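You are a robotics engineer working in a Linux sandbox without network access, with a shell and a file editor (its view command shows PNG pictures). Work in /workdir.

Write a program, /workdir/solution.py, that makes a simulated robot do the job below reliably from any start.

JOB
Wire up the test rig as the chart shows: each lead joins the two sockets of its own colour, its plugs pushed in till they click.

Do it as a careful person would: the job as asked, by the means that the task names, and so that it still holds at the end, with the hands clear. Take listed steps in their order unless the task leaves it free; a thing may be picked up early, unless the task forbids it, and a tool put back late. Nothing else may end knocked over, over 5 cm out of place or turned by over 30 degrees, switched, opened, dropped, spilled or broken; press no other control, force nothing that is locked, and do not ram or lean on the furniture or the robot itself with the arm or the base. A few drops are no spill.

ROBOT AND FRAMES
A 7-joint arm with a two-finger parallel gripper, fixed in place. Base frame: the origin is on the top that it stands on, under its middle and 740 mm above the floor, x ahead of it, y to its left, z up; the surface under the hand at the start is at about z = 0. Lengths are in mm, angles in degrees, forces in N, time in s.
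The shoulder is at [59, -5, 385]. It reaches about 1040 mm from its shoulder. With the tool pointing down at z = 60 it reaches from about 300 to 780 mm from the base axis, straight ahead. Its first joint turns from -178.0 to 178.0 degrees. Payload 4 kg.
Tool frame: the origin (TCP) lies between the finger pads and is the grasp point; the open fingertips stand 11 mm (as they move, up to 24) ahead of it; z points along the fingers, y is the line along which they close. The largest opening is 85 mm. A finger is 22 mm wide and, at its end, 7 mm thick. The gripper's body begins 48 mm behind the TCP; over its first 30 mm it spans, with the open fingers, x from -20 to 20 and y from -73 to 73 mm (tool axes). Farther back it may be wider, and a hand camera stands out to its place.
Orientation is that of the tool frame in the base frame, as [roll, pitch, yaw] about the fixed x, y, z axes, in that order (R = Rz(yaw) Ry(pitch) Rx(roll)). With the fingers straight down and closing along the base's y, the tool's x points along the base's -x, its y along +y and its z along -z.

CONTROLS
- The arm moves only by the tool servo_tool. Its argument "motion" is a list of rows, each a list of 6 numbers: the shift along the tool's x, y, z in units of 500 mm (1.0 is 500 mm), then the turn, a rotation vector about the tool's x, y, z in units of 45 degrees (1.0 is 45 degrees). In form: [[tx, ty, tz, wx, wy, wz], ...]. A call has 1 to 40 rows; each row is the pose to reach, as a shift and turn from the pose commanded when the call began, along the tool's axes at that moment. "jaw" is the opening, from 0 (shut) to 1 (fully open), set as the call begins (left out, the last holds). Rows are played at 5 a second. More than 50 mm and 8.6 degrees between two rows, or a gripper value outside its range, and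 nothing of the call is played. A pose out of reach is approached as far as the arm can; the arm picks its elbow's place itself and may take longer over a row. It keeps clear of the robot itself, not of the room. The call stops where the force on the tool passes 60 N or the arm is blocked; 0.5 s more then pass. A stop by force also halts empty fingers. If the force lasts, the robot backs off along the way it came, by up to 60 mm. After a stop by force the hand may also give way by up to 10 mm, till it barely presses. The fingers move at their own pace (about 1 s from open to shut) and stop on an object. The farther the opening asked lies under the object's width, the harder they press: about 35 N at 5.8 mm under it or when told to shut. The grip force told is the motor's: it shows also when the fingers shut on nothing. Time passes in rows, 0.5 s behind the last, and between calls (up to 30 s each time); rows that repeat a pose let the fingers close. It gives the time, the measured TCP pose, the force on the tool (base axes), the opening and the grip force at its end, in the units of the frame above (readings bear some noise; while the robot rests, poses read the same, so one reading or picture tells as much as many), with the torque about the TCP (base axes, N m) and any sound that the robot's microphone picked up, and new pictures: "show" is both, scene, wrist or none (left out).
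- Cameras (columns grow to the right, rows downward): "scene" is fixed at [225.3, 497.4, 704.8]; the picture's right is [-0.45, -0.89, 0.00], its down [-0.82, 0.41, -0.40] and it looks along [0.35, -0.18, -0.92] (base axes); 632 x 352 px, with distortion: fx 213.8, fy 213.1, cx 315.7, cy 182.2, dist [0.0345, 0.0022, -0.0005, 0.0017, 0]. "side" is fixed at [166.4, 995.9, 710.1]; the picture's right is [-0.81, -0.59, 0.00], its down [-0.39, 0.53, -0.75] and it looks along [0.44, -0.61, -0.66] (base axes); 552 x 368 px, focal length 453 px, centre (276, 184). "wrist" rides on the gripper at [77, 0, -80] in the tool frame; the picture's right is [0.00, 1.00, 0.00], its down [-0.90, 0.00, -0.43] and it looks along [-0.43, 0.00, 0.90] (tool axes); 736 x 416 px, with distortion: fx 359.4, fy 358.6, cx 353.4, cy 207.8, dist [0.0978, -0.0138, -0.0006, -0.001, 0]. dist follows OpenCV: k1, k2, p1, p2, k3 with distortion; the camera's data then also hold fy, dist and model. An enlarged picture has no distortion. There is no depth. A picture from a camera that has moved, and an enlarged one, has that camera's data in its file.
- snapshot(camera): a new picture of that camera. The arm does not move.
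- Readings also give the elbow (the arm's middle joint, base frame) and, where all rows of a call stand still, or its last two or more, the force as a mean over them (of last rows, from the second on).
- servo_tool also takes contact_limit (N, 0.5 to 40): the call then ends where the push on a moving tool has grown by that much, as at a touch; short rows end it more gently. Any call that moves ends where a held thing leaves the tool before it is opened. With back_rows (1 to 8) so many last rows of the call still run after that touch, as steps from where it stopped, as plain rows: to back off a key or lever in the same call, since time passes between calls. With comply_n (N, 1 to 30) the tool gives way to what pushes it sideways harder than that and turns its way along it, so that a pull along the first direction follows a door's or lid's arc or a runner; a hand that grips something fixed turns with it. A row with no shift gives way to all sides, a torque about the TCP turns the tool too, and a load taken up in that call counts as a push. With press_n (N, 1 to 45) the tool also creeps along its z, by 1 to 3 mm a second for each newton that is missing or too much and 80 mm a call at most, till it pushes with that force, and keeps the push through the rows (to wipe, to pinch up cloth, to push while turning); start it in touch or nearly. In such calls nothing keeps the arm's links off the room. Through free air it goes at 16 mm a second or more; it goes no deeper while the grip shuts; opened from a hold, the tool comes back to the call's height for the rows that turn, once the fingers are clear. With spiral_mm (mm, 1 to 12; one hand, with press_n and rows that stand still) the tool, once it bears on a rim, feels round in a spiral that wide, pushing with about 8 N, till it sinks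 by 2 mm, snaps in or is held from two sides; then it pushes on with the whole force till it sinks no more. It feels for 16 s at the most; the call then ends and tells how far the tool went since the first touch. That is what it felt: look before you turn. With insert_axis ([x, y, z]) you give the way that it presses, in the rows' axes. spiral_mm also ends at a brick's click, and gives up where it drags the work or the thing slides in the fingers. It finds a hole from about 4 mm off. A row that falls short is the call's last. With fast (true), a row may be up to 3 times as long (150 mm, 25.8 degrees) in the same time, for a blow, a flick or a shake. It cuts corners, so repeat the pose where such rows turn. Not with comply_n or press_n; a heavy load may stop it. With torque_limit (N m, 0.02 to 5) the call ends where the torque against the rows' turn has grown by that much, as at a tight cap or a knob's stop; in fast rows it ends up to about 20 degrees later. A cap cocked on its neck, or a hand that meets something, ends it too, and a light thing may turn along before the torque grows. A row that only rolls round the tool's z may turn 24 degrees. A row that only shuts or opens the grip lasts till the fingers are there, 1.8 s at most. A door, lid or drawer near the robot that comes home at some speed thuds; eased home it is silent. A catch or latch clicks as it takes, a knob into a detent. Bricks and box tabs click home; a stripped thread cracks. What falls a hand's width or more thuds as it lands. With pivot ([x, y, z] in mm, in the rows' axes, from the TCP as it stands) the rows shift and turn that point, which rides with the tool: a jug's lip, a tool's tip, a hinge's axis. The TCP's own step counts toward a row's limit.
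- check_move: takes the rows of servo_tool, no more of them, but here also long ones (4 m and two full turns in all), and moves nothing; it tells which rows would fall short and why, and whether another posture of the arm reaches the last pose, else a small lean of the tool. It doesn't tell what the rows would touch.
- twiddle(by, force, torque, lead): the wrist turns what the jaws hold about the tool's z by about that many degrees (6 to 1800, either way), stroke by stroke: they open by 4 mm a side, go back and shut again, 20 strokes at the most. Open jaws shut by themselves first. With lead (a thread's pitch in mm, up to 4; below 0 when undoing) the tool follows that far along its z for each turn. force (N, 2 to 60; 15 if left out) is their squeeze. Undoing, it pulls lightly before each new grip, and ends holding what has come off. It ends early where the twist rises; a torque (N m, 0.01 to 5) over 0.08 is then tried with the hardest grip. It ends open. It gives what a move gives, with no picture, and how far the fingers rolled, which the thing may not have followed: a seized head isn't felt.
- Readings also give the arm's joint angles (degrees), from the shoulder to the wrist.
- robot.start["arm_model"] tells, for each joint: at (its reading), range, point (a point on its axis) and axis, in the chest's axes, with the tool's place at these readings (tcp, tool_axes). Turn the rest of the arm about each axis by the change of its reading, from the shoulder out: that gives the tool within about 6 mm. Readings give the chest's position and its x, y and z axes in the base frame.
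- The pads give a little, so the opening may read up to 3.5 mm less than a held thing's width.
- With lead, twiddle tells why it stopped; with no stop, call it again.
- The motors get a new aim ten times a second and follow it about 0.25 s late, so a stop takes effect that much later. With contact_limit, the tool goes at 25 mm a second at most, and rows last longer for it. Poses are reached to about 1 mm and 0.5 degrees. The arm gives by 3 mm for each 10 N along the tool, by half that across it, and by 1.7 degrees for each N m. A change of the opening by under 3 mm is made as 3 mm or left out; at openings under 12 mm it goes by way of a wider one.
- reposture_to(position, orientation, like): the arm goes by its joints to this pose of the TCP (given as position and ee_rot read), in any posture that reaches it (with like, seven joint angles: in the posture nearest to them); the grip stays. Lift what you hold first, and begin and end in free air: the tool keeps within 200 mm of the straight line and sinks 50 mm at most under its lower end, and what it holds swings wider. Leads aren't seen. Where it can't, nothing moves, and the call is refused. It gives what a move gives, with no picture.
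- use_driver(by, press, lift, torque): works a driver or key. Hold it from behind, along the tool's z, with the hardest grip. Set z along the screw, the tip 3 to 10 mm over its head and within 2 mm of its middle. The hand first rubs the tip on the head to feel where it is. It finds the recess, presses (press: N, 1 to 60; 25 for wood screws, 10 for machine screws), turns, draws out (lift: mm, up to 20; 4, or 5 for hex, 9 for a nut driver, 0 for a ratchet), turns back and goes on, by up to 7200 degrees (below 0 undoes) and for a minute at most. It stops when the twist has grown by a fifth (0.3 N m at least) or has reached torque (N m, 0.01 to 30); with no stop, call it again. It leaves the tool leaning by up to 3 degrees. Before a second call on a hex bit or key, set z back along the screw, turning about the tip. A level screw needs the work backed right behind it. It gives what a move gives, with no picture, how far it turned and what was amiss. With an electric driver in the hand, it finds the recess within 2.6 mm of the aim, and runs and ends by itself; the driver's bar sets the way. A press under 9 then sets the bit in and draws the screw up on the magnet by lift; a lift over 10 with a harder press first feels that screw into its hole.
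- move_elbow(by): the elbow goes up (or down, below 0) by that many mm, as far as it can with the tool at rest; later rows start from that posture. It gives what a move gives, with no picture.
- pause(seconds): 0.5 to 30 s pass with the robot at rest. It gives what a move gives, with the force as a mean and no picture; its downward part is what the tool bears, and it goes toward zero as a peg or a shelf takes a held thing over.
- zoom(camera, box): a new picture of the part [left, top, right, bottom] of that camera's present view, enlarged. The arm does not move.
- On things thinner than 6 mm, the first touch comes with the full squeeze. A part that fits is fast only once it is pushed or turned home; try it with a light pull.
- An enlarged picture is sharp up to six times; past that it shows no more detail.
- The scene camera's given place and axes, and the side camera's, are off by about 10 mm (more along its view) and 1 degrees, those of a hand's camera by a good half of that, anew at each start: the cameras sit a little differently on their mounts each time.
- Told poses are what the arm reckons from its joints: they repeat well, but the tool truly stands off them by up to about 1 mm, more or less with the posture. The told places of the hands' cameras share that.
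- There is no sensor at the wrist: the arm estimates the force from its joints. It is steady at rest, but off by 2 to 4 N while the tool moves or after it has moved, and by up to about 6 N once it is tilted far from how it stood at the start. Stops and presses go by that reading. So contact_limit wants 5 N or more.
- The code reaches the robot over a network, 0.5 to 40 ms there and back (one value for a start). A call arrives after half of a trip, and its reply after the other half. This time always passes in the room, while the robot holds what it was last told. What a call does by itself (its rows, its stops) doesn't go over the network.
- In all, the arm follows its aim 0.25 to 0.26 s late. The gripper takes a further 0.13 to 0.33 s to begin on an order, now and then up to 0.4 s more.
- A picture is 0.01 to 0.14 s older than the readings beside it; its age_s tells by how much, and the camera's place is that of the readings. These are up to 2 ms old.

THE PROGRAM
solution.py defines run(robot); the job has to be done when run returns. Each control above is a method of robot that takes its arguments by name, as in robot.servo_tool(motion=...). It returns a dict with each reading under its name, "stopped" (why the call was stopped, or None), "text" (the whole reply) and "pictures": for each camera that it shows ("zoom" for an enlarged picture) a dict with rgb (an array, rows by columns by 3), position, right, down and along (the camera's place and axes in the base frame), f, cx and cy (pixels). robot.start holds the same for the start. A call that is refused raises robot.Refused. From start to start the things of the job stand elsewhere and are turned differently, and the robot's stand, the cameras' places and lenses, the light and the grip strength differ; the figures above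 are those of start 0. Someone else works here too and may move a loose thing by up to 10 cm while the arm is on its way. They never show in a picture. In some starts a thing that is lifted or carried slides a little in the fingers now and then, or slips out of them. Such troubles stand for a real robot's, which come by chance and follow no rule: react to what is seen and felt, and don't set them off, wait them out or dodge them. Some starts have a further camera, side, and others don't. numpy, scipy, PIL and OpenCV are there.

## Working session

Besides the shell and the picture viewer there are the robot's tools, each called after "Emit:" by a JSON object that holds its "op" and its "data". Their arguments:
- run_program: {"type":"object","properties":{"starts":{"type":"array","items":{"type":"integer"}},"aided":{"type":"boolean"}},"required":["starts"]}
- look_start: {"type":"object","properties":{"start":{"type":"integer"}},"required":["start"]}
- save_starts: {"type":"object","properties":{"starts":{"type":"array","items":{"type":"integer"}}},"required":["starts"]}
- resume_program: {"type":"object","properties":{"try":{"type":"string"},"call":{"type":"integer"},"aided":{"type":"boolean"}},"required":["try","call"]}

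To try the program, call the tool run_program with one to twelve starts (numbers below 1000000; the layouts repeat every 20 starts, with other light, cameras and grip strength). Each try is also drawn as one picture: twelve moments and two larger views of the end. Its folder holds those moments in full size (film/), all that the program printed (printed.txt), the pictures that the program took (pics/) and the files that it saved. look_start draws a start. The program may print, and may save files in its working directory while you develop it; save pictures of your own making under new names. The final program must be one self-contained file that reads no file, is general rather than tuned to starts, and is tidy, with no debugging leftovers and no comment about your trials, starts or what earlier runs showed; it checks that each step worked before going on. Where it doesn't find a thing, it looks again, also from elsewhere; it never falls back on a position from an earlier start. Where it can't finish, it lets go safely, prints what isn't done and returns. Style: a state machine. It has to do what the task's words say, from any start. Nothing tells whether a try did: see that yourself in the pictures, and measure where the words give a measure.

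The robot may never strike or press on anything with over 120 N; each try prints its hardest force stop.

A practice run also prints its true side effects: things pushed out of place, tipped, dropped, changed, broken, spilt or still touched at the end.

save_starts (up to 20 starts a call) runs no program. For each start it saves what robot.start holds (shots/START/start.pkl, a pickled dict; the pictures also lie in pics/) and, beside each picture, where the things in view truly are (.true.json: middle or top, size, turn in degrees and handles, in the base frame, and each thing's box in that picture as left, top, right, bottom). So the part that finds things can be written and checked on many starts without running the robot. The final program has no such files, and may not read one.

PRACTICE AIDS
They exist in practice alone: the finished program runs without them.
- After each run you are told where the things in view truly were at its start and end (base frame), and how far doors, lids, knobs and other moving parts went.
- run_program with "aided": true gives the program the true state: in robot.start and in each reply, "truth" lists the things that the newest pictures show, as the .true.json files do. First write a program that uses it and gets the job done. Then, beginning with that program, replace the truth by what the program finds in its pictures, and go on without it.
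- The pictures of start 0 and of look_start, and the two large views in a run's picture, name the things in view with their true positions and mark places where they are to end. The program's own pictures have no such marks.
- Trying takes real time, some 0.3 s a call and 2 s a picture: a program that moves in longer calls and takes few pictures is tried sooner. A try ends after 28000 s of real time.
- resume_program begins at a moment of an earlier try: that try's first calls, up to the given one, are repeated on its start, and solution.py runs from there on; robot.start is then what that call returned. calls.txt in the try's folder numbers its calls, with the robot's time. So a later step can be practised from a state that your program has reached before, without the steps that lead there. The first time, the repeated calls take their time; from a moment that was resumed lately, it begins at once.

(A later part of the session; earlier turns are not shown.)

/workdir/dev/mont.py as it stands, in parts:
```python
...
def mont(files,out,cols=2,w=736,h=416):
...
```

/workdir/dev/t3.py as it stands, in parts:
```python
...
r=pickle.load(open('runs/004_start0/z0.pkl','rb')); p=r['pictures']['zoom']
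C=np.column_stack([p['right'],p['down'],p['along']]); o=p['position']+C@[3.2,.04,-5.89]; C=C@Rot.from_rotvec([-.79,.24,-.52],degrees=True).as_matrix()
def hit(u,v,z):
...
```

```bash
cd /workdir; mkdir -p src; cat > src/a_head.py <<'EOF'
"""Wire up the test rig: each lead joins the two sockets of its own colour.

The sockets are measured with the hand camera, whose mount is calibrated on
them.  Then one plug after the other is found, gripped from above, measured in
the fingers and pushed home.  Lengths are in mm, angles in degrees, forces in N.
"""
import itertools
from dataclasses import dataclass

import cv2
import numpy as np
from scipy.optimize import least_squares
from scipy.spatial import cKDTree
from scipy.spatial.transform import Rotation

UP = np.array([0.0, 0.0, 1.0])
HUES = {"red": 2, "yellow": 44, "green": 133, "blue": 218}

# A plug, along its axis from the middle of its body towards the pin.
BODY_HALF, BODY_RADIUS = 14.0, 6.0
COLLAR_FROM, COLLAR_RADIUS = 5.5, 6.5
PLUG_HALF = 24.0
LYING_HEIGHT = 6.4
CORD_RADIUS = 2.0

# The rig.
RING_DIAMETER = 27.0
USUAL_SOCKET_HEIGHT = 40.0

# The hand.
FINGER_TIP = 24.0
FULL_OPENING = 85.0
REACH = (265.0, 718.0)


# ---------------------------------------------------------------- geometry

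def unit(v):
    v = np.asarray(v, float)
    return v / np.linalg.norm(v, axis=-1, keepdims=True)


def wrap(angle):
    return (angle + 180.0) % 360.0 - 180.0


def bearing(v):
    return float(np.degrees(np.arctan2(v[1], v[0])))


def direction(heading, pitch=0.0):
    h, p = np.broadcast_arrays(np.radians(heading), np.radians(pitch))
    return np.stack([np.cos(h) * np.cos(p), np.sin(h) * np.cos(p), np.sin(p)], -1)


def turn(rotvec):
    return Rotation.from_rotvec(rotvec, degrees=True).as_matrix()


def tool_axes(heading, lean=0.0, roll=0.0):
    """Fingers down, camera side towards heading.  lean tips the wrist to the
    camera's side; roll then turns the tool about the level line of heading."""
    x = direction(heading, -lean)
    z = direction(heading, -lean - 90.0)
    return turn(direction(heading) * roll) @ np.column_stack([x, np.cross(z, x), z])


@dataclass
class Pose:
    position: np.ndarray
    axes: np.ndarray

    def shifted(self, by):
        return Pose(self.position + by, self.axes)

    def to_base(self, points):
        return self.position + np.asarray(points) @ self.axes.T

    def to_local(self, points):
        return (np.asarray(points) - self.position) @ self.axes


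@dataclass
class Plug:
    colour: str
    centre: np.ndarray
    axis: np.ndarray
    score: float = 0.0

    @property
    def tip(self):
        return self.centre + PLUG_HALF * self.axis
EOF
cat > src/b_arm.py <<'EOF'


# --------------------------------------------------------------------- arm

class Arm:
    """Moves the tool through base-frame poses and keeps the newest reading."""

    ROW_SHIFT, ROW_TURN, MAX_ROWS = 45.0, 8.0, 40

    def __init__(self, robot):
        self.robot = robot
        self.note(robot.start)
        self.aim = self.pose
        model = robot.start["arm_model"]
        points = np.array(model["point"])
        self.shoulder = np.array(robot.start["chest position"]) + points[1]
        self.hand_length = np.linalg.norm(points[5] - model["tcp"])

    def note(self, reading):
        self.reading = reading
        axes = Rotation.from_euler("xyz", reading["ee_rot"], degrees=True).as_matrix()
        self.pose = Pose(np.array(reading["position"], float), axes)

    @property
    def heading(self):
        return bearing(self.pose.axes[:, 0])

    @property
    def opening(self):
        return self.reading["grip_width"]

    def in_reach(self, pose):
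        wrist = pose.position - self.hand_length * pose.axes[:, 2]
        return REACH[0] <= np.linalg.norm(wrist - self.shoulder) <= REACH[1]

    def wrist_roll(self, pose):
        """The last joint's angle at pose, and the tool's turn that leads there."""
        swing = wrap(bearing(pose.position - self.shoulder)
                     - bearing(self.pose.position - self.shoulder))
        now = self.reading["joint angles"][-1]
        then = wrap(now + bearing(pose.axes[:, 0]) - self.heading - swing)
        return then, then - now + swing

    def upright(self, place, heading, lean=0.0, rolls_only=False):
        """The reachable pose place(axes) that is tilted least from the one asked."""
        tilts = itertools.product([0] if rolls_only else range(-36, 37, 3), range(-36, 37, 2))
        for more, roll in sorted(tilts, key=lambda tilt: np.hypot(*tilt)):
            axes = tool_axes(heading, lean + more, roll)
            pose = Pose(place(axes), axes)
            if self.in_reach(pose):
                return pose
        return None

    def path_to(self, goal, step):
        """Poses along a straight line, turning the way that the wrist allows."""
        start = self.aim
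        spin = self.wrist_roll(goal)[1]
        rest = Rotation.from_matrix((turn(UP * spin) @ start.axes).T @ goal.axes).as_rotvec(degrees=True)
        shift = goal.position - start.position
        count = int(np.ceil(max(np.linalg.norm(shift) / step,
                                (abs(spin) + np.linalg.norm(rest)) / self.ROW_TURN, 1)))
        return [Pose(start.position + shift * k, turn(UP * spin * k) @ start.axes @ turn(rest * k))
                for k in np.arange(1, count + 1) / count]

    def play(self, poses, **options):
        start = self.aim
        rows = [[*(start.to_local(pose.position) / 500.0),
                 *(Rotation.from_matrix(start.axes.T @ pose.axes).as_rotvec(degrees=True) / 45.0)]
                for pose in poses]
        self.note(self.robot.servo_tool(motion=[[float(v) for v in row] for row in rows], **options))
        stopped = self.reading["stopped"]
        self.aim = self.pose if stopped else poses[-1]
        return not stopped

    def move(self, goal, step=ROW_SHIFT, rest=0, **options):
        """Goes straight to goal; tells whether it got there without a stop."""
        path = self.path_to(goal, step)
        while path:
            spin = np.cumsum([np.degrees(Rotation.from_matrix(a.axes.T @ b.axes).magnitude())
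                              for a, b in zip([self.aim] + path, path)])
            count = min(self.MAX_ROWS - rest, int(np.searchsorted(spin, 150.0)))
            part, path = path[:count], path[count:]
            if not self.play(part + ([] if path else [goal] * rest), **options):
                return False
        return True

    def set_opening(self, width):
        self.play([self.aim], jaw=width / FULL_OPENING)
EOF
cat > src/c_view.py <<'EOF'


# ---------------------------------------------------------------- pictures

def ramp(values, low, high):
    return np.clip((values - low) / (high - low), 0.0, 1.0)


def hand_boxes(opening):
    """Boxes that hold the gripper, each as its eight corners in the tool frame."""
    half = opening / 2.0
    tip = FINGER_TIP - 13.0 * (opening / FULL_OPENING) ** 2.5
    parts = [(11.0, (half, half + 7.5, tip), (half, half + 8.0, tip - 10.0)),
             (13.5, (half + 4.0, half + 13.0, tip - 10.0), (half, half + 33.0, tip - 50.0)),
             (20.0, (half, half + 20.0, tip - 36.0), (0.0, 73.0, -62.0))]
    boxes = [[(sx * x, side * y, z) for sx in (-1, 1) for *ys, z in ends for y in ys]
             for x, *ends in parts for side in (-1, 1)]
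    return np.array(boxes)


class View:
    """A picture with its camera; paint[colour] and dark run from 0 to 1."""

    def __init__(self, picture, mount=np.zeros(6), hand=None):
        self.told = Pose(np.array(picture["position"], float),
                         np.column_stack([picture[k] for k in ("right", "down", "along")]))
        self.remount(mount)
        self.lens = np.array([[picture["f"], 0, picture["cx"]],
                              [0, picture.get("fy", picture["f"]), picture["cy"]], [0, 0, 1.0]])
        self.distortion = np.array(picture.get("dist", np.zeros(5)), float)
        self.sort_colours(np.asarray(picture["rgb"], np.float32))
        self.open = np.ones(self.dark.shape, np.float32)
        if hand is not None:
            self.mask_hand(*hand)

    def remount(self, mount):
        self.camera = Pose(self.told.to_base(mount[:3]), self.told.axes @ turn(mount[3:]))

    def sort_colours(self, rgb):
        rgb = cv2.GaussianBlur(rgb, (0, 0), 0.6)
        top = rgb.max(2)
        grey = (rgb.min(2) > 0.7 * top) & (top > 0.6 * np.percentile(top, 80))
        level = np.median(rgb[grey], 0) if grey.any() else np.full(3, 110.0)
        hue, saturation, value = cv2.split(cv2.cvtColor((rgb / level).astype(np.float32), cv2.COLOR_RGB2HSV))
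        self.chroma = saturation * value
        vivid = ramp(saturation, 0.2, 0.45) * ramp(self.chroma, 0.05, 0.13)
        self.paint = {colour: (vivid * ramp(abs(wrap(hue - centre)), 24.0, 16.0)).astype(np.float32)
                      for colour, centre in HUES.items()}
        self.any_paint = np.maximum.reduce(list(self.paint.values()))
        self.dark = (ramp(value, 0.7, 0.45) * (1.0 - self.any_paint)).astype(np.float32)

    def mask_hand(self, pose, opening):
        hidden = np.zeros(self.dark.shape, np.uint8)
        for box in hand_boxes(opening):
            corners = np.clip(self.project(pose.to_base(box)), -3000, 3000)
            cv2.fillConvexPoly(hidden, cv2.convexHull(corners.astype(np.int32)), 1)
        self.open = 1.0 - cv2.dilate(hidden, np.ones((7, 7), np.uint8)).astype(np.float32)

    def project(self, points):
        local = self.camera.to_local(points)
        depth = np.maximum(local[..., 2], 1e-3)
        x, y = local[..., 0] / depth, local[..., 1] / depth
        k1, k2, p1, p2, _ = self.distortion
        r2 = np.minimum(x * x + y * y, 4.0)
        gain = 1.0 + k1 * r2 + k2 * r2 * r2
        u = x * gain + np.clip(2 * p1 * x * y + p2 * (r2 + 2 * x * x), -0.1, 0.1)
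        v = y * gain + np.clip(2 * p2 * x * y + p1 * (r2 + 2 * y * y), -0.1, 0.1)
        return np.stack([u, v], -1) * np.diag(self.lens)[:2] + self.lens[:2, 2]

    def flatten(self, pixels):
        pixels = np.asarray(pixels, float).reshape(-1, 1, 2)
        return cv2.undistortPoints(pixels, self.lens, self.distortion).reshape(-1, 2)

    def rays(self, pixels):
        flat = self.flatten(pixels)
        return unit(np.column_stack([flat, np.ones(len(flat))]) @ self.camera.axes.T)

    def on_plane(self, pixels, point, normal=UP):
        rays = self.rays(pixels)
        return self.camera.position + rays * (((point - self.camera.position) @ normal) / (rays @ normal))[:, None]

    @staticmethod
    def sample(image, pixels):
        """Values of image at pixels; 0 outside it."""
        u, v = np.moveaxis(np.rint(np.clip(pixels, -1, 1e4)).astype(int), -1, 0)
        inside = (u >= 0) & (u < image.shape[1]) & (v >= 0) & (v < image.shape[0])
        return image[v * inside, u * inside] * inside

    def sees(self, points):
        return self.sample(self.open, self.project(points)) > 0


# ------------------------------------------------------------------- plugs

def plug_match(view, colour, centres, axes):
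    """How well each pose explains the picture (1 at best), and whether it is in view."""
    sight = unit(centres - view.camera.position)
    along = (sight * axes).sum(-1, keepdims=True)
    slant = np.minimum(abs(along) / np.sqrt(np.maximum(1.0 - along ** 2, 1e-3)), 1.5)
    across = unit(np.cross(axes, sight))

    def look(lengths, widths):
        spots = [centres + axes * a + across * b for a in lengths for b in widths]
        pixels = view.project(np.stack(spots, -2))
        own = view.sample(view.paint[colour], pixels)
        return own, view.sample(view.any_paint, pixels) - own, view.sample(view.dark, pixels)

    own, other, _ = look((-9, -4.5, 0, 4.5, 9, 12.5), (-4, 0, 4))
    body = (own + 0.6 * other).mean(-1) * ramp(own.mean(-1), 0.15, 0.45)
    flanks = look((-10, -3, 4, 11), (-9.5, 9.5))[0].mean(-1)
    nose = look([BODY_HALF + 3.0 + COLLAR_RADIUS * slant], (-4, 0, 4))[0].mean(-1)
    hidden = np.where(along < 0, BODY_RADIUS * slant, 0.0)
    _, other, dark = look([np.maximum(a - hidden, -PLUG_HALF - 2.0) for a in (-17.5, -20.0)], (-1, 1))
    boot = (dark + 0.6 * other).mean(-1)
    own, other, _ = look([-PLUG_HALF - 3.0 * slant - a for a in (2.5, 5.0)], (-2, 0, 2))
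    cord = (own + 0.5 * other).max(-1)
    score = body * (0.4 + 0.4 * boot + 0.2 * cord) - 0.4 * flanks - 0.15 * nose
    return score, view.sees(centres + axes * BODY_HALF) & view.sees(centres - axes * PLUG_HALF)


def joint_match(views, colour, centres, axes):
    """The match over all views that see a pose; the worst of three or more is left out."""
    scores, seen = map(np.array, zip(*(plug_match(view, colour, centres, axes) for view in views)))
    count = seen.sum(0)
    worst = np.where(seen, scores, np.inf).min(0)
    total = (scores * seen).sum(0) - np.where(count > 2, worst, 0.0)
    return total / np.maximum(count - (count > 2), 1)


def plug_outline(origin, rays, centre, axis):
    """Distances (below 0 inside) from rays to the body as it shows, and to the cord's stub."""
    offset = centre - origin
    cos = rays @ axis
    sin = np.sqrt(np.maximum(1.0 - cos ** 2, 1e-4))
    along = (cos * (rays @ offset) - offset @ axis) / sin ** 2
    apart = abs(np.cross(rays, axis) @ offset) / sin

    def cylinder(start, end, radius):
        half = np.sqrt(np.maximum(radius ** 2 - apart ** 2, 0.0)) * abs(cos) / sin
        return np.maximum(apart - radius, sin * np.maximum(along - half - end, start - along - half))

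    body = np.minimum(cylinder(-BODY_HALF + 0.4, BODY_HALF, BODY_RADIUS),
                      cylinder(COLLAR_FROM, BODY_HALF, COLLAR_RADIUS))
    boot = np.minimum(cylinder(-PLUG_HALF, -BODY_HALF, 3.2), cylinder(-19.0, -BODY_HALF, 3.9))
    return np.where(cos > 0, np.maximum(body, -boot), body)


def fit_plug(views, plug, pose_of, spread):
    """Fits the plug's outline to the views.  pose_of maps small changes to a
    centre and an axis; spread tells how large each change is expected to be."""
    change = np.zeros(len(spread))
    for band in (4.0, 1.5):
        centre, axis = pose_of(change)
        patches = []
        for view in views:
            if not view.sees(centre):
                continue
            corners = view.project(centre + 24.0 * np.array(list(itertools.product((-1, 1), repeat=3))))
            low = np.maximum(corners.min(0), 0).astype(int)
            high = np.minimum(corners.max(0), np.array(view.dark.shape[::-1]) - 1).astype(int)
            pixel = np.linalg.norm(centre - view.camera.position) / view.lens[0, 0]
            stride = max(1, int(0.3 / pixel))
            v, u = np.mgrid[low[1]:high[1]:stride, low[0]:high[0]:stride].reshape(2, -1)
            rays = view.rays(np.column_stack([u, v]))
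            own = view.paint[plug.colour][v, u]
            keep = ((abs(plug_outline(view.camera.position, rays, centre, axis)) < band + pixel)
                    & (view.any_paint[v, u] - own < 0.3) & (view.open[v, u] > 0))
            patches.append((view.camera.position, rays[keep], own[keep], max(0.6 * pixel, band / 8.0),
                            np.sqrt(stride * pixel) * 2.0))

        def misfit(values):
            pose = pose_of(values)
            return np.concatenate([weight * (0.5 - 0.5 * np.tanh(plug_outline(origin, rays, *pose) / (2 * blur)) - own)
                                   for origin, rays, own, blur, weight in patches] + [values / spread])

        change = least_squares(misfit, change, x_scale=spread, max_nfev=15, ftol=1e-4).x
    return Plug(plug.colour, *pose_of(change))


def fit_loose_plug(views, plug, lying=None):
    """Refines a plug's pose; lying is the plug whose height and pitch it is expected to have."""
    lying = lying or plug
    heading, pitch = bearing(plug.axis), np.degrees(np.arcsin(lying.axis[2]))
    start = np.append(plug.centre[:2], lying.centre[2])
    fitted = fit_plug(views, plug, lambda c: (start + c[:3], direction(heading + c[3], pitch + c[4])),
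                      np.array([5.0, 5.0, 1.0 if len(views) > 1 else 0.3, 10.0, 3.0 if len(views) > 1 else 1.0]))
    fitted.score = float(joint_match(views, plug.colour, fitted.centre, fitted.axis))
    return fitted


def plug_seeds(view, colour):
    """Likely poses of lying plugs in one view, from the thick parts of the paint."""
    mask = (view.paint[colour] > 0.5).astype(np.uint8)
    thickness = cv2.distanceTransform(mask, cv2.DIST_L2, 5)
    v, u = np.nonzero(thickness > 1.2)
    if not len(u):
        return []
    pixels = np.column_stack([u, v])
    downward = view.rays(pixels)[:, 2] < -0.35
    if not downward.any():
        return []
    spots = view.on_plane(pixels[downward], UP * LYING_HEIGHT)
    radius = thickness[v, u][downward] * view.camera.to_local(spots)[:, 2] / view.lens[0, 0]
    spots = spots[(radius > 3.2) & (radius < 10.0)]
    spots = spots[np.unique(np.rint(spots / 1.5), axis=0, return_index=True)[1]]
    if not len(spots):
        return []
    spots = spots[::len(spots) // 1200 + 1]
    axes = direction(np.arange(0.0, 360.0, 12.0))
    centres, axes = np.repeat(spots, len(axes), 0), np.tile(axes, (len(spots), 1))
    scores, seen = plug_match(view, colour, centres, axes)
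    scores, seeds = scores * seen, []
    while scores.max() > 0.45 and len(seeds) < 6:
        best = scores.argmax()
        seeds.append(Plug(colour, centres[best], axes[best], scores[best]))
        scores[np.linalg.norm(centres - centres[best], axis=1) < 11.0] = 0.0
    return seeds


def find_plugs(views, colours=HUES, least=0.6):
    """All plugs that the views show, best first."""
    found = []
    for colour in colours:
        raised = []
        for view in views:
            for seed in plug_seeds(view, colour):
                heights = np.arange(LYING_HEIGHT, 48.0, 2.0) if len(views) > 1 else np.array([LYING_HEIGHT])
                sight = seed.centre - view.camera.position
                centres = seed.centre + np.outer((heights - LYING_HEIGHT) / sight[2], sight)
                scores = joint_match(views, colour, centres, np.tile(seed.axis, (len(centres), 1)))
                best = (scores - 0.003 * heights).argmax()
                raised.append(Plug(colour, centres[best], seed.axis, scores[best]))
        tried = []
        for seed in sorted(raised, key=lambda plug: -plug.score):
            if seed.score < 0.45 or any(np.linalg.norm(seed.centre - spot) < 11.0 for spot in tried):
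                continue
            plug = fit_loose_plug(views, seed)
            if plug.score >= least and all(np.linalg.norm(plug.centre - spot) >= 11.0 for spot in tried):
                found.append(plug)
                tried.append(plug.centre)
    return sorted(found, key=lambda plug: -plug.score)


def cord_points(views, colour):
    """Points of a lead in space: each painted pixel at the lowest height on which the views agree."""
    heights = np.arange(CORD_RADIUS, 50.0, 2.0)
    paint = [cv2.GaussianBlur(view.paint[colour], (0, 0), 1.0) for view in views]
    points = [np.zeros((0, 3))]
    for view in views:
        v, u = np.nonzero((view.paint[colour] > 0.8) & (view.open > 0))
        if not len(u):
            continue
        rays = view.rays(np.column_stack([u, v])[::2])
        rays = rays[rays[:, 2] < -0.3]
        spots = view.camera.position + rays[:, None] * ((heights - view.camera.position[2]) / rays[:, 2:])[..., None]
        votes, voters = np.zeros(spots.shape[:2]), np.zeros(spots.shape[:2])
        for other, image in zip(views, paint):
            if other is not view:
                pixels = other.project(spots)
                seen = other.sample(other.open, pixels)
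                covered = other.sample(other.any_paint, pixels)
                votes += seen * np.maximum(other.sample(image, pixels), 0.4 * covered)
                voters += seen
        agreement = np.where(voters > 0, votes / np.maximum(voters, 1), 0.0)
        agreement[:, 0] = np.where(voters.max(1) > 0, agreement[:, 0], 1.0)
        best = (agreement - 0.004 * heights).argmax(1)
        rows = np.arange(len(spots))
        points.append(spots[rows, best][agreement[rows, best] > 0.55])
    points = np.concatenate(points)
    return points[np.unique(np.rint(points / 1.5), axis=0, return_index=True)[1]]
EOF
cat > src/d_rig.py <<'EOF'


# --------------------------------------------------------------------- rig

@dataclass
class Socket:
    colour: str
    centre: np.ndarray
    filled: bool = False


@dataclass
class Rig:
    """frame: on the bench under the sockets' middle; x along the row, y out of the faces."""
    frame: Pose
    sockets: list

    @property
    def normal(self):
        return self.frame.axes[:, 1]

    @property
    def heading(self):
        return bearing(self.normal)

    def of_colour(self, colour):
        pair = [socket for socket in self.sockets if socket.colour == colour]
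        return sorted(pair, key=lambda socket: self.frame.to_local(socket.centre)[0])

    @property
    def complete(self):
        return all(len(self.of_colour(colour)) == 2 for colour in HUES)


def rig_through(sockets, front):
    """The rig whose row runs through the sockets and that faces the point front."""
    centres = np.array([socket.centre for socket in sockets]) * [1, 1, 0]
    normal = np.cross(UP, np.linalg.svd(centres - centres.mean(0))[2][0])
    normal *= np.sign((front - centres.mean(0)) @ normal)
    row = np.cross(normal, UP)
    along = (centres - centres.mean(0)) @ row
    middle = centres.mean(0) + row * (along.min() + along.max()) / 2.0
    return Rig(Pose(middle, np.column_stack([row, normal, UP])), sockets)


def find_rings(view):
    """Outlines (colour, pixels) of whole coloured rings with a hole, on a dark ground."""
    rings = []
    for colour, paint in view.paint.items():
        strength = paint * view.chroma
        solid = (paint > 0.5) & (strength > 0.5 * cv2.dilate(strength, np.ones((5, 5), np.uint8)))
        for outline in cv2.findContours(solid.astype(np.uint8), cv2.RETR_EXTERNAL, cv2.CHAIN_APPROX_NONE)[0]:
            if cv2.contourArea(outline) < 50:
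                continue
            pixels = outline[:, 0].astype(float)
            centre, size, angle = cv2.fitEllipse(outline)
            local = (pixels - centre) @ turn(UP * angle)[:2, :2] / (np.array(size) / 2.0)
            ragged = np.sqrt(np.mean((np.linalg.norm(local, axis=1) - 1.0) ** 2)) * min(size) / 2.0
            around = centre + (pixels - centre) * (1.25 + 4.0 / min(size))
            band = np.median(view.sample(view.chroma, centre + (pixels - centre) * 0.6))
            if (ragged < 0.35 + 0.012 * min(size) and view.sample(view.open, around).all()
                    and view.sample(view.dark, around).mean() > 0.6
                    and view.sample(view.chroma, np.array(centre)) < 0.85 * band):
                rings.append((colour, pixels))
    return rings


def rough_rig(views):
    """The longest row of rings that the views show, or None."""
    sockets = []
    for view in views:
        for colour, pixels in find_rings(view):
            middle = cv2.fitEllipse(pixels.astype(np.float32))
            centre = view.on_plane(middle[0], UP * USUAL_SOCKET_HEIGHT)[0]
            size = max(middle[1]) * view.camera.to_local(centre)[2] / view.lens[0, 0]
            known = any(s.colour == colour and np.linalg.norm(s.centre - centre) < 40.0 for s in sockets)
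            if 0.7 < size / RING_DIAMETER < 1.6 and not known:
                sockets.append(Socket(colour, centre))
    row = []
    for a, b in itertools.combinations(sockets, 2):
        normal = unit(np.cross(UP, b.centre - a.centre))
        near = [s for s in sockets if abs((s.centre - a.centre) @ normal) < 15.0]
        row = max(row, near, key=len)
    return rig_through(row, views[0].camera.position) if len(row) >= 3 else None


def ring_sightings(views, rig):
    """(view, socket, picture plane point) for each ring's true middle in each view."""
    sightings = []
    for view in views:
        for colour, pixels in find_rings(view):
            on_face = rig.frame.to_local(view.on_plane(pixels, rig.frame.position, rig.normal))
            (x, z), size, _ = cv2.fitEllipse(on_face[:, [0, 2]].astype(np.float32))
            centre = rig.frame.to_base([x, 0.0, z])
            for index, socket in enumerate(rig.sockets):
                if (socket.colour == colour and np.linalg.norm(socket.centre - centre) < 40.0
                        and 0.7 < min(size) / RING_DIAMETER and max(size) / RING_DIAMETER < 1.35):
                    local = view.camera.to_local(centre)
                    sightings.append((view, index, local[:2] / local[2]))
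    return sightings


def calibrate(views, rig):
    """Solves for the sockets and for the error of the hand camera's mount together.
    Gives the rig, the mount and the number of agreeing sightings of each socket."""
    mount = np.zeros(6)
    for _ in range(2):
        sightings = ring_sightings(views, rig)
        start = rig.frame.to_local([socket.centre for socket in rig.sockets])

        def misfit(values):
            places, (offset, slope, height) = values[9:].reshape(-1, 3), values[6:9]
            centres = rig.frame.to_base(places)
            seen = [(view.told.to_local(centres[i]) - values[:3]) @ turn(values[3:6]) for view, i, _ in sightings]
            pixels = [(at[:2] / at[2] - flat) * view.lens[0, 0] for at, (view, _, flat) in zip(seen, sightings)]
            return np.concatenate([np.ravel(pixels) / 0.4, values[:3] / 8.0, values[3:6],
                                   (places[:, 1] - offset - slope * places[:, 0]) / 0.3,
                                   (places[:, 2] - height) / 0.3, (places - start).ravel() / 100.0])

        fit = least_squares(misfit, np.concatenate([mount, [0.0, 0.0, start[0, 2]], start.ravel()]),
                            loss="soft_l1", x_scale="jac", max_nfev=60)
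        mount = fit.x[:6]
        centres = rig.frame.to_base(fit.x[9:].reshape(-1, 3))
        rig = rig_through([Socket(s.colour, c) for s, c in zip(rig.sockets, centres)], views[0].camera.position)
        for view in views:
            view.remount(mount)
    agree = np.linalg.norm(fit.fun[:2 * len(sightings)].reshape(-1, 2), axis=1) < 4.0
    counts = np.bincount([i for (_, i, _), good in zip(sightings, agree) if good], minlength=len(rig.sockets))
    return rig, mount, counts
EOF
cat > dev/t4.py <<'EOF'
import sys,pickle,json,glob,time; sys.path.insert(0,'.')
src=''.join(open(f'src/{n}.py').read() for n in ['a_head','b_arm','c_view','d_rig']); exec(src)
def truth(s):
    T={}
    for f in glob.glob(f'shots/{s%20}/pics/*.true.json'):
        for t in json.load(open(f))['things']:
            if 'plug' in t['name']: T[(t['name'].split()[0],tuple(t['centre']))]=t['yaw']
    return T
if __name__=='__main__':
  for s in range(20):
    d=pickle.load(open(f'shots/{s}/start.pkl','rb')); T=truth(s); o=[]
    for cam in ('wrist','scene','side'):
        t=time.time(); v=View(d['pictures'][cam]); P=find_plugs([v])
        good=sum(any(c==p.colour and np.linalg.norm(p.centre-q)<45 and abs(wrap(bearing(p.axis)-90-y))<40 for (c,q),y in T.items()) for p in P)
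        o.append(f'{cam} {good}/{len(P)} rings {len(find_rings(v))} {time.time()-t:.1f}s')
    print(s,o)
EOF
python3 dev/t4.py
```

```text
0 ['wrist 2/3 rings 0 0.6s', 'scene 0/0 rings 0 0.5s', 'side 8/8 rings 7 0.6s']
1 ['wrist 4/4 rings 0 0.7s', 'scene 6/12 rings 0 0.5s', 'side 8/10 rings 7 0.6s']
2 ['wrist 6/6 rings 0 0.2s', 'scene 7/12 rings 2 0.4s', 'side 3/7 rings 0 0.5s']
3 ['wrist 6/6 rings 0 0.3s', 'scene 5/5 rings 0 0.4s', 'side 8/10 rings 7 0.6s']
4 ['wrist 7/8 rings 0 0.5s', 'scene 1/5 rings 0 0.5s', 'side 8/14 rings 1 0.6s']
5 ['wrist 5/5 rings 1 0.3s', 'scene 3/9 rings 0 0.6s', 'side 8/9 rings 7 0.6s']
6 ['wrist 7/8 rings 0 0.8s', 'scene 2/5 rings 0 0.6s', 'side 2/6 rings 0 0.5s']
7 ['wrist 3/4 rings 0 0.4s', 'scene 8/12 rings 0 0.7s', 'side 8/8 rings 0 0.6s']
8 ['wrist 6/8 rings 0 0.9s', 'scene 0/0 rings 0 0.3s', 'side 2/4 rings 0 0.5s']
9 ['wrist 5/10 rings 0 0.7s', 'scene 4/9 rings 1 0.6s', 'side 8/12 rings 3 0.5s']
10 ['wrist 2/5 rings 0 0.4s', 'scene 6/6 rings 0 0.4s', 'side 3/7 rings 0 0.5s']
11 ['wrist 1/5 rings 0 0.4s', 'scene 8/13 rings 0 0.6s', 'side 3/8 rings 0 0.5s']
12 ['wrist 4/5 rings 0 0.9s', 'scene 0/0 rings 0 0.5s', 'side 8/11 rings 1 0.6s']
13 ['wrist 8/9 rings 0 0.5s', 'scene 6/10 rings 0 0.4s', 'side 8/13 rings 3 0.6s']
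14 ['wrist 4/4 rings 0 0.6s', 'scene 8/13 rings 0 0.5s', 'side 8/10 rings 0 0.6s']
15 ['wrist 8/10 rings 2 0.4s', 'scene 2/2 rings 0 0.5s', 'side 3/10 rings 2 0.5s']
16 ['wrist 7/8 rings 2 0.3s', 'scene 1/3 rings 0 0.6s', 'side 8/13 rings 1 0.5s']
17 ['wrist 6/7 rings 0 0.4s', 'scene 0/0 rings 0 0.4s', 'side 4/7 rings 4 0.5s']
18 ['wrist 2/2 rings 0 0.2s', 'scene 2/6 rings 0 0.4s', 'side 6/10 rings 0 0.4s']
19 ['wrist 8/8 rings 0 0.3s', 'scene 4/5 rings 0 0.5s', 'side 1/3 rings 0 0.4s']
```

```bash
cd /workdir; cat > dev/draw.py <<'EOF'
import numpy as np, cv2
def draw_plugs(im,view,plugs):
    for p in plugs:
        a,b=view.project(np.array([p.centre-14*p.axis,p.centre+24*p.axis])).astype(int)
        cv2.arrowedLine(im,tuple(a),tuple(b),(255,255,255),1,tipLength=.2)
        cv2.putText(im,f'{p.score:.2f}',tuple(b+[4,10]),0,.4,(255,0,255),1)
    return im
EOF
cat > dev/t5.py <<'EOF'
import sys; sys.path.insert(0,'dev')
from t4 import *
from draw import *; from mont import mont
ims=[]
for s in (0,4,9,10,11,15):
    d=pickle.load(open(f'shots/{s}/start.pkl','rb')); p=d['pictures']['wrist']
    R=Rotation.from_euler('xyz',d['ee_rot'],degrees=True).as_matrix()
    v=View(p,hand=(Pose(np.array(d['position']),R),85)); P=find_plugs([v])
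    im=p['rgb'][:,:,::-1].copy(); im[v.open==0,2]=120
    ims.append(draw_plugs(im,v,P))
mont(ims,'dev/a.png')
EOF
python3 dev/t5.py
```

```text
(no output)
```

View /workdir/dev/a.png

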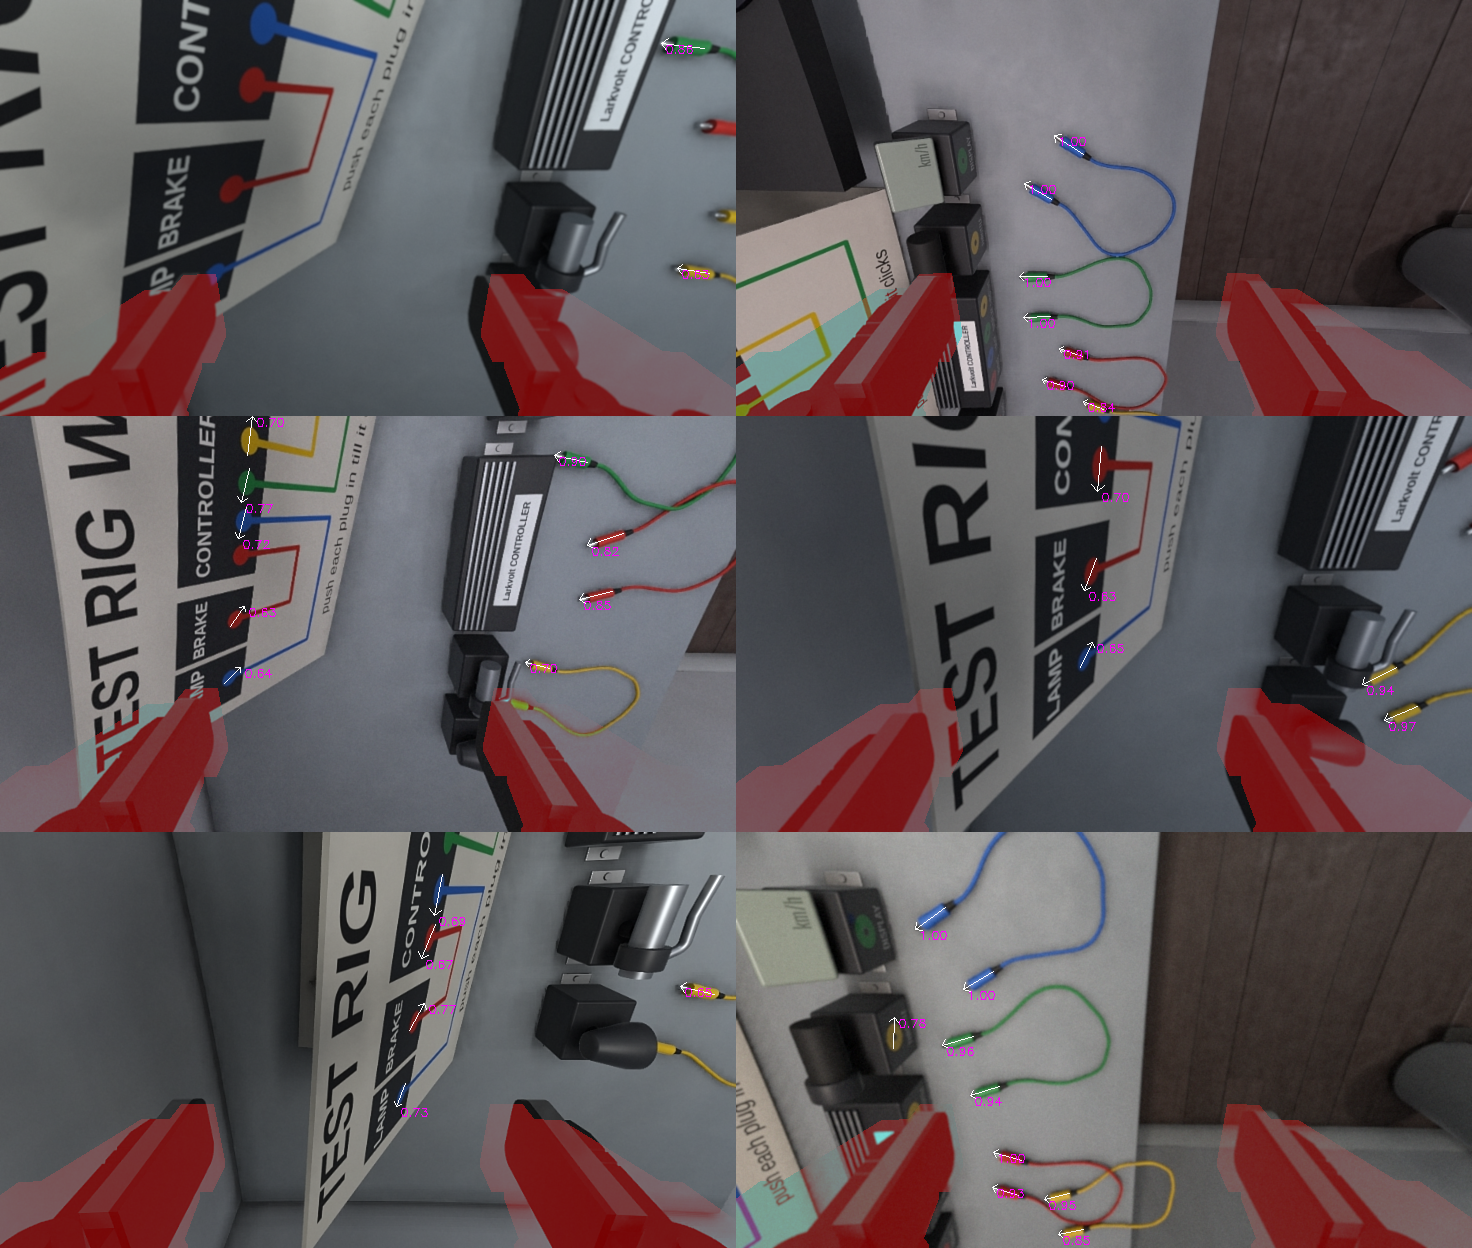

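```bash
cd /workdir; python3 - <<'EOF'
import re
s=open('src/c_view.py').read()
s=s.replace("""    score = body * (0.4 + 0.4 * boot + 0.2 * cord) - 0.4 * flanks - 0.15 * nose
""","""    gloom = look((-21, -26), (-10, 10))[2].mean(-1)
    score = body * (0.4 + 0.4 * boot * (1.0 - 0.7 * gloom) + 0.2 * cord) - 0.4 * flanks - 0.15 * nose
""")
open('src/c_view.py','w').write(s)
EOF
cat > dev/t5.py <<'EOF'
import sys; sys.path.insert(0,'dev')
from t4 import *
from draw import *; from mont import mont
ims=[]
for s in range(20):
    d=pickle.load(open(f'shots/{s}/start.pkl','rb')); p=d['pictures']['side']
    v=View(p); q=v.project(d['pictures']['scene']['position'])
    if -20<q[0]<570 and -20<q[1]<380:
        im=p['rgb'][:,:,::-1].copy(); cv2.circle(im,tuple(q.astype(int)),8,(0,0,255),1); ims.append(im); print(s,q)
mont(ims,'dev/a.png',3,552,368)
EOF
python3 dev/t5.py
cat > src/f_job.py <<'EOF'


# ----------------------------------------------------------- state machine

class Job:
    TRAVEL_HEIGHT = 370.0

    def __init__(self, robot):
        self.robot = robot
        self.arm = Arm(robot)
        self.mount = np.zeros(6)
        self.rig = None
        told = View(robot.start["pictures"]["wrist"]).told
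        self.eye = Pose(self.arm.pose.to_local(told.position), self.arm.pose.axes.T @ told.axes)

    def look(self):
        picture = self.robot.snapshot(camera="wrist")["pictures"]["wrist"]
        return View(picture, self.mount, (self.arm.pose, self.arm.opening))

    def look_at(self, target, distance, heading, lean, **options):
        """Brings the hand camera to that distance from target and takes a picture."""
        reach = self.eye.to_base([0.0, 0.0, distance])
        pose = self.arm.upright(lambda axes: target - axes @ reach, heading, lean)
        if pose is None:
            return None
        self.arm.move(pose, rest=1, **options)
        return self.look()

    def enlarged(self, camera):
        height, width = self.robot.start["pictures"][camera]["rgb"].shape[:2]
        for left, top in itertools.product((0.0, 0.28, 0.56), repeat=2):
            box = [int(v) for v in (left * width, top * height, (left + 0.44) * width, (top + 0.44) * height)]
            yield View(self.robot.zoom(camera=camera, box=box)["pictures"]["zoom"])

    def searching_views(self):
        yield self.look()
        for _ in range(2):
            self.arm.move(Pose(self.arm.aim.position, tool_axes(self.arm.heading - 120.0)), rest=1)
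            yield self.look()
        for camera in ("scene", "side"):
            if camera in self.robot.start["pictures"]:
                yield from self.enlarged(camera)

    def locate(self):
        here = self.arm.pose
        self.arm.move(Pose(np.append(here.position[:2], max(here.position[2], self.TRAVEL_HEIGHT)), here.axes), jaw=1.0)
        plugs = []
        for view in self.searching_views():
            plugs += [plug for plug in find_plugs([view], least=0.8)
                      if all(np.linalg.norm(plug.centre - other.centre) > 30.0 or plug.colour != other.colour
                             for other in plugs)]
            if len(plugs) < 6:
                continue
            middle = np.mean([plug.centre for plug in plugs], 0)
            heading = bearing(-np.mean([plug.axis for plug in plugs], 0))
            print('locate',len(plugs),middle,heading)
            self.arm.move(self.arm.upright(lambda axes: middle + UP * 330.0, heading))
            view = self.look_at(middle - 70.0 * direction(heading), 400.0, heading, 12.0)
            self.rig = rough_rig([view])
            if self.rig:
                print('rough',[(s.colour,np.round(s.centre)) for s in self.rig.sockets])
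                return self.survey
        return None

    def survey(self):
        views = []
        for along, distance, swing, lean in ((-130, 330, 0, 20), (-190, 260, -40, 18), (-190, 230, 25, 25),
                                             (-20, 250, 45, 22), (-20, 220, 0, 35), (20, 250, -45, 18),
                                             (190, 250, -30, 12), (190, 270, 40, 18), (130, 330, 0, 20)):
            target = self.rig.frame.to_base([along, 0.0, USUAL_SOCKET_HEIGHT])
            views.append(self.look_at(target, distance, self.rig.heading + swing, lean))
            print(np.round(self.arm.pose.position),self.arm.reading['ee_rot'],self.arm.reading['joint angles'],self.arm.reading['stopped'],np.round(self.arm.pose.position-self.arm.aim.position,1))
        views = [view for view in views if view]
        rig = rough_rig(views)
        self.rig, self.mount, counts = calibrate(views, rig)
        print('mount',np.round(self.mount,2),counts,'heading',self.rig.heading,self.rig.frame.position)
        print([(s.colour,np.round(s.centre,1).tolist()) for s in self.rig.sockets])
        return self.choose

    def overview(self):
        spots = [(190, 100, -5), (0, 110, -12), (-190, 100, -5)]
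        views = [self.look_at(self.rig.frame.to_base([s, d, 0.0]), 320.0, self.rig.heading, lean) for s, d, lean in spots]
        return [view for view in views if view]

    def choose(self):
        views = self.overview()
        for p in sorted(find_plugs(views),key=lambda p:(p.colour,p.centre[0])):
            print(p.colour,np.round(p.centre,1),round(bearing(p.axis)-90)%360,round(np.degrees(np.arcsin(p.axis[2]))),round(p.score,2))
        return None


def run(robot):
    state = Job(robot).locate
    while state:
        state = state()
EOF
cat > src/z_debug.py <<'EOF'


import pickle, time
_n=[0]
_vinit=View.__init__
def _init(self,picture,mount=np.zeros(6),hand=None):
    _vinit(self,picture,mount,hand)
    _n[0]+=1; self.n=_n[0]
    pic=dict(picture); pic['rgb']=cv2.imencode('.png',np.asarray(picture['rgb']),[cv2.IMWRITE_PNG_COMPRESSION,1])[1]
    pickle.dump((pic,mount,None if hand is None else (hand[0].position,hand[0].axes,hand[1])),open(f'v{_n[0]:03d}.pkl','wb'))
View.__init__=_init
EOF
cat > dev/build.sh <<'EOF'
#!/bin/bash
cd /workdir
if [ "$1" = final ]; then cat src/[a-y]_*.py > solution.py; else cat src/[a-z]_*.py > solution.py; fi
python3 -c "import ast;ast.parse(open('solution.py').read())"
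EOF
chmod +x dev/build.sh; dev/build.sh; df -h /workdir | tail -1
```

```text
2 [474.20651192  16.91188482]
6 [243.08085789  -0.38711603]
8 [367.32426613 118.09501988]
9 [533.13812113 294.37685587]
10 [319.83118979  83.13485978]
11 [241.51032468 103.49501829]
14 [166.28486374 168.80787912]
19 [249.96759638  49.36283094]
/dev/vda        252G  1.5G   80G   2% /
```

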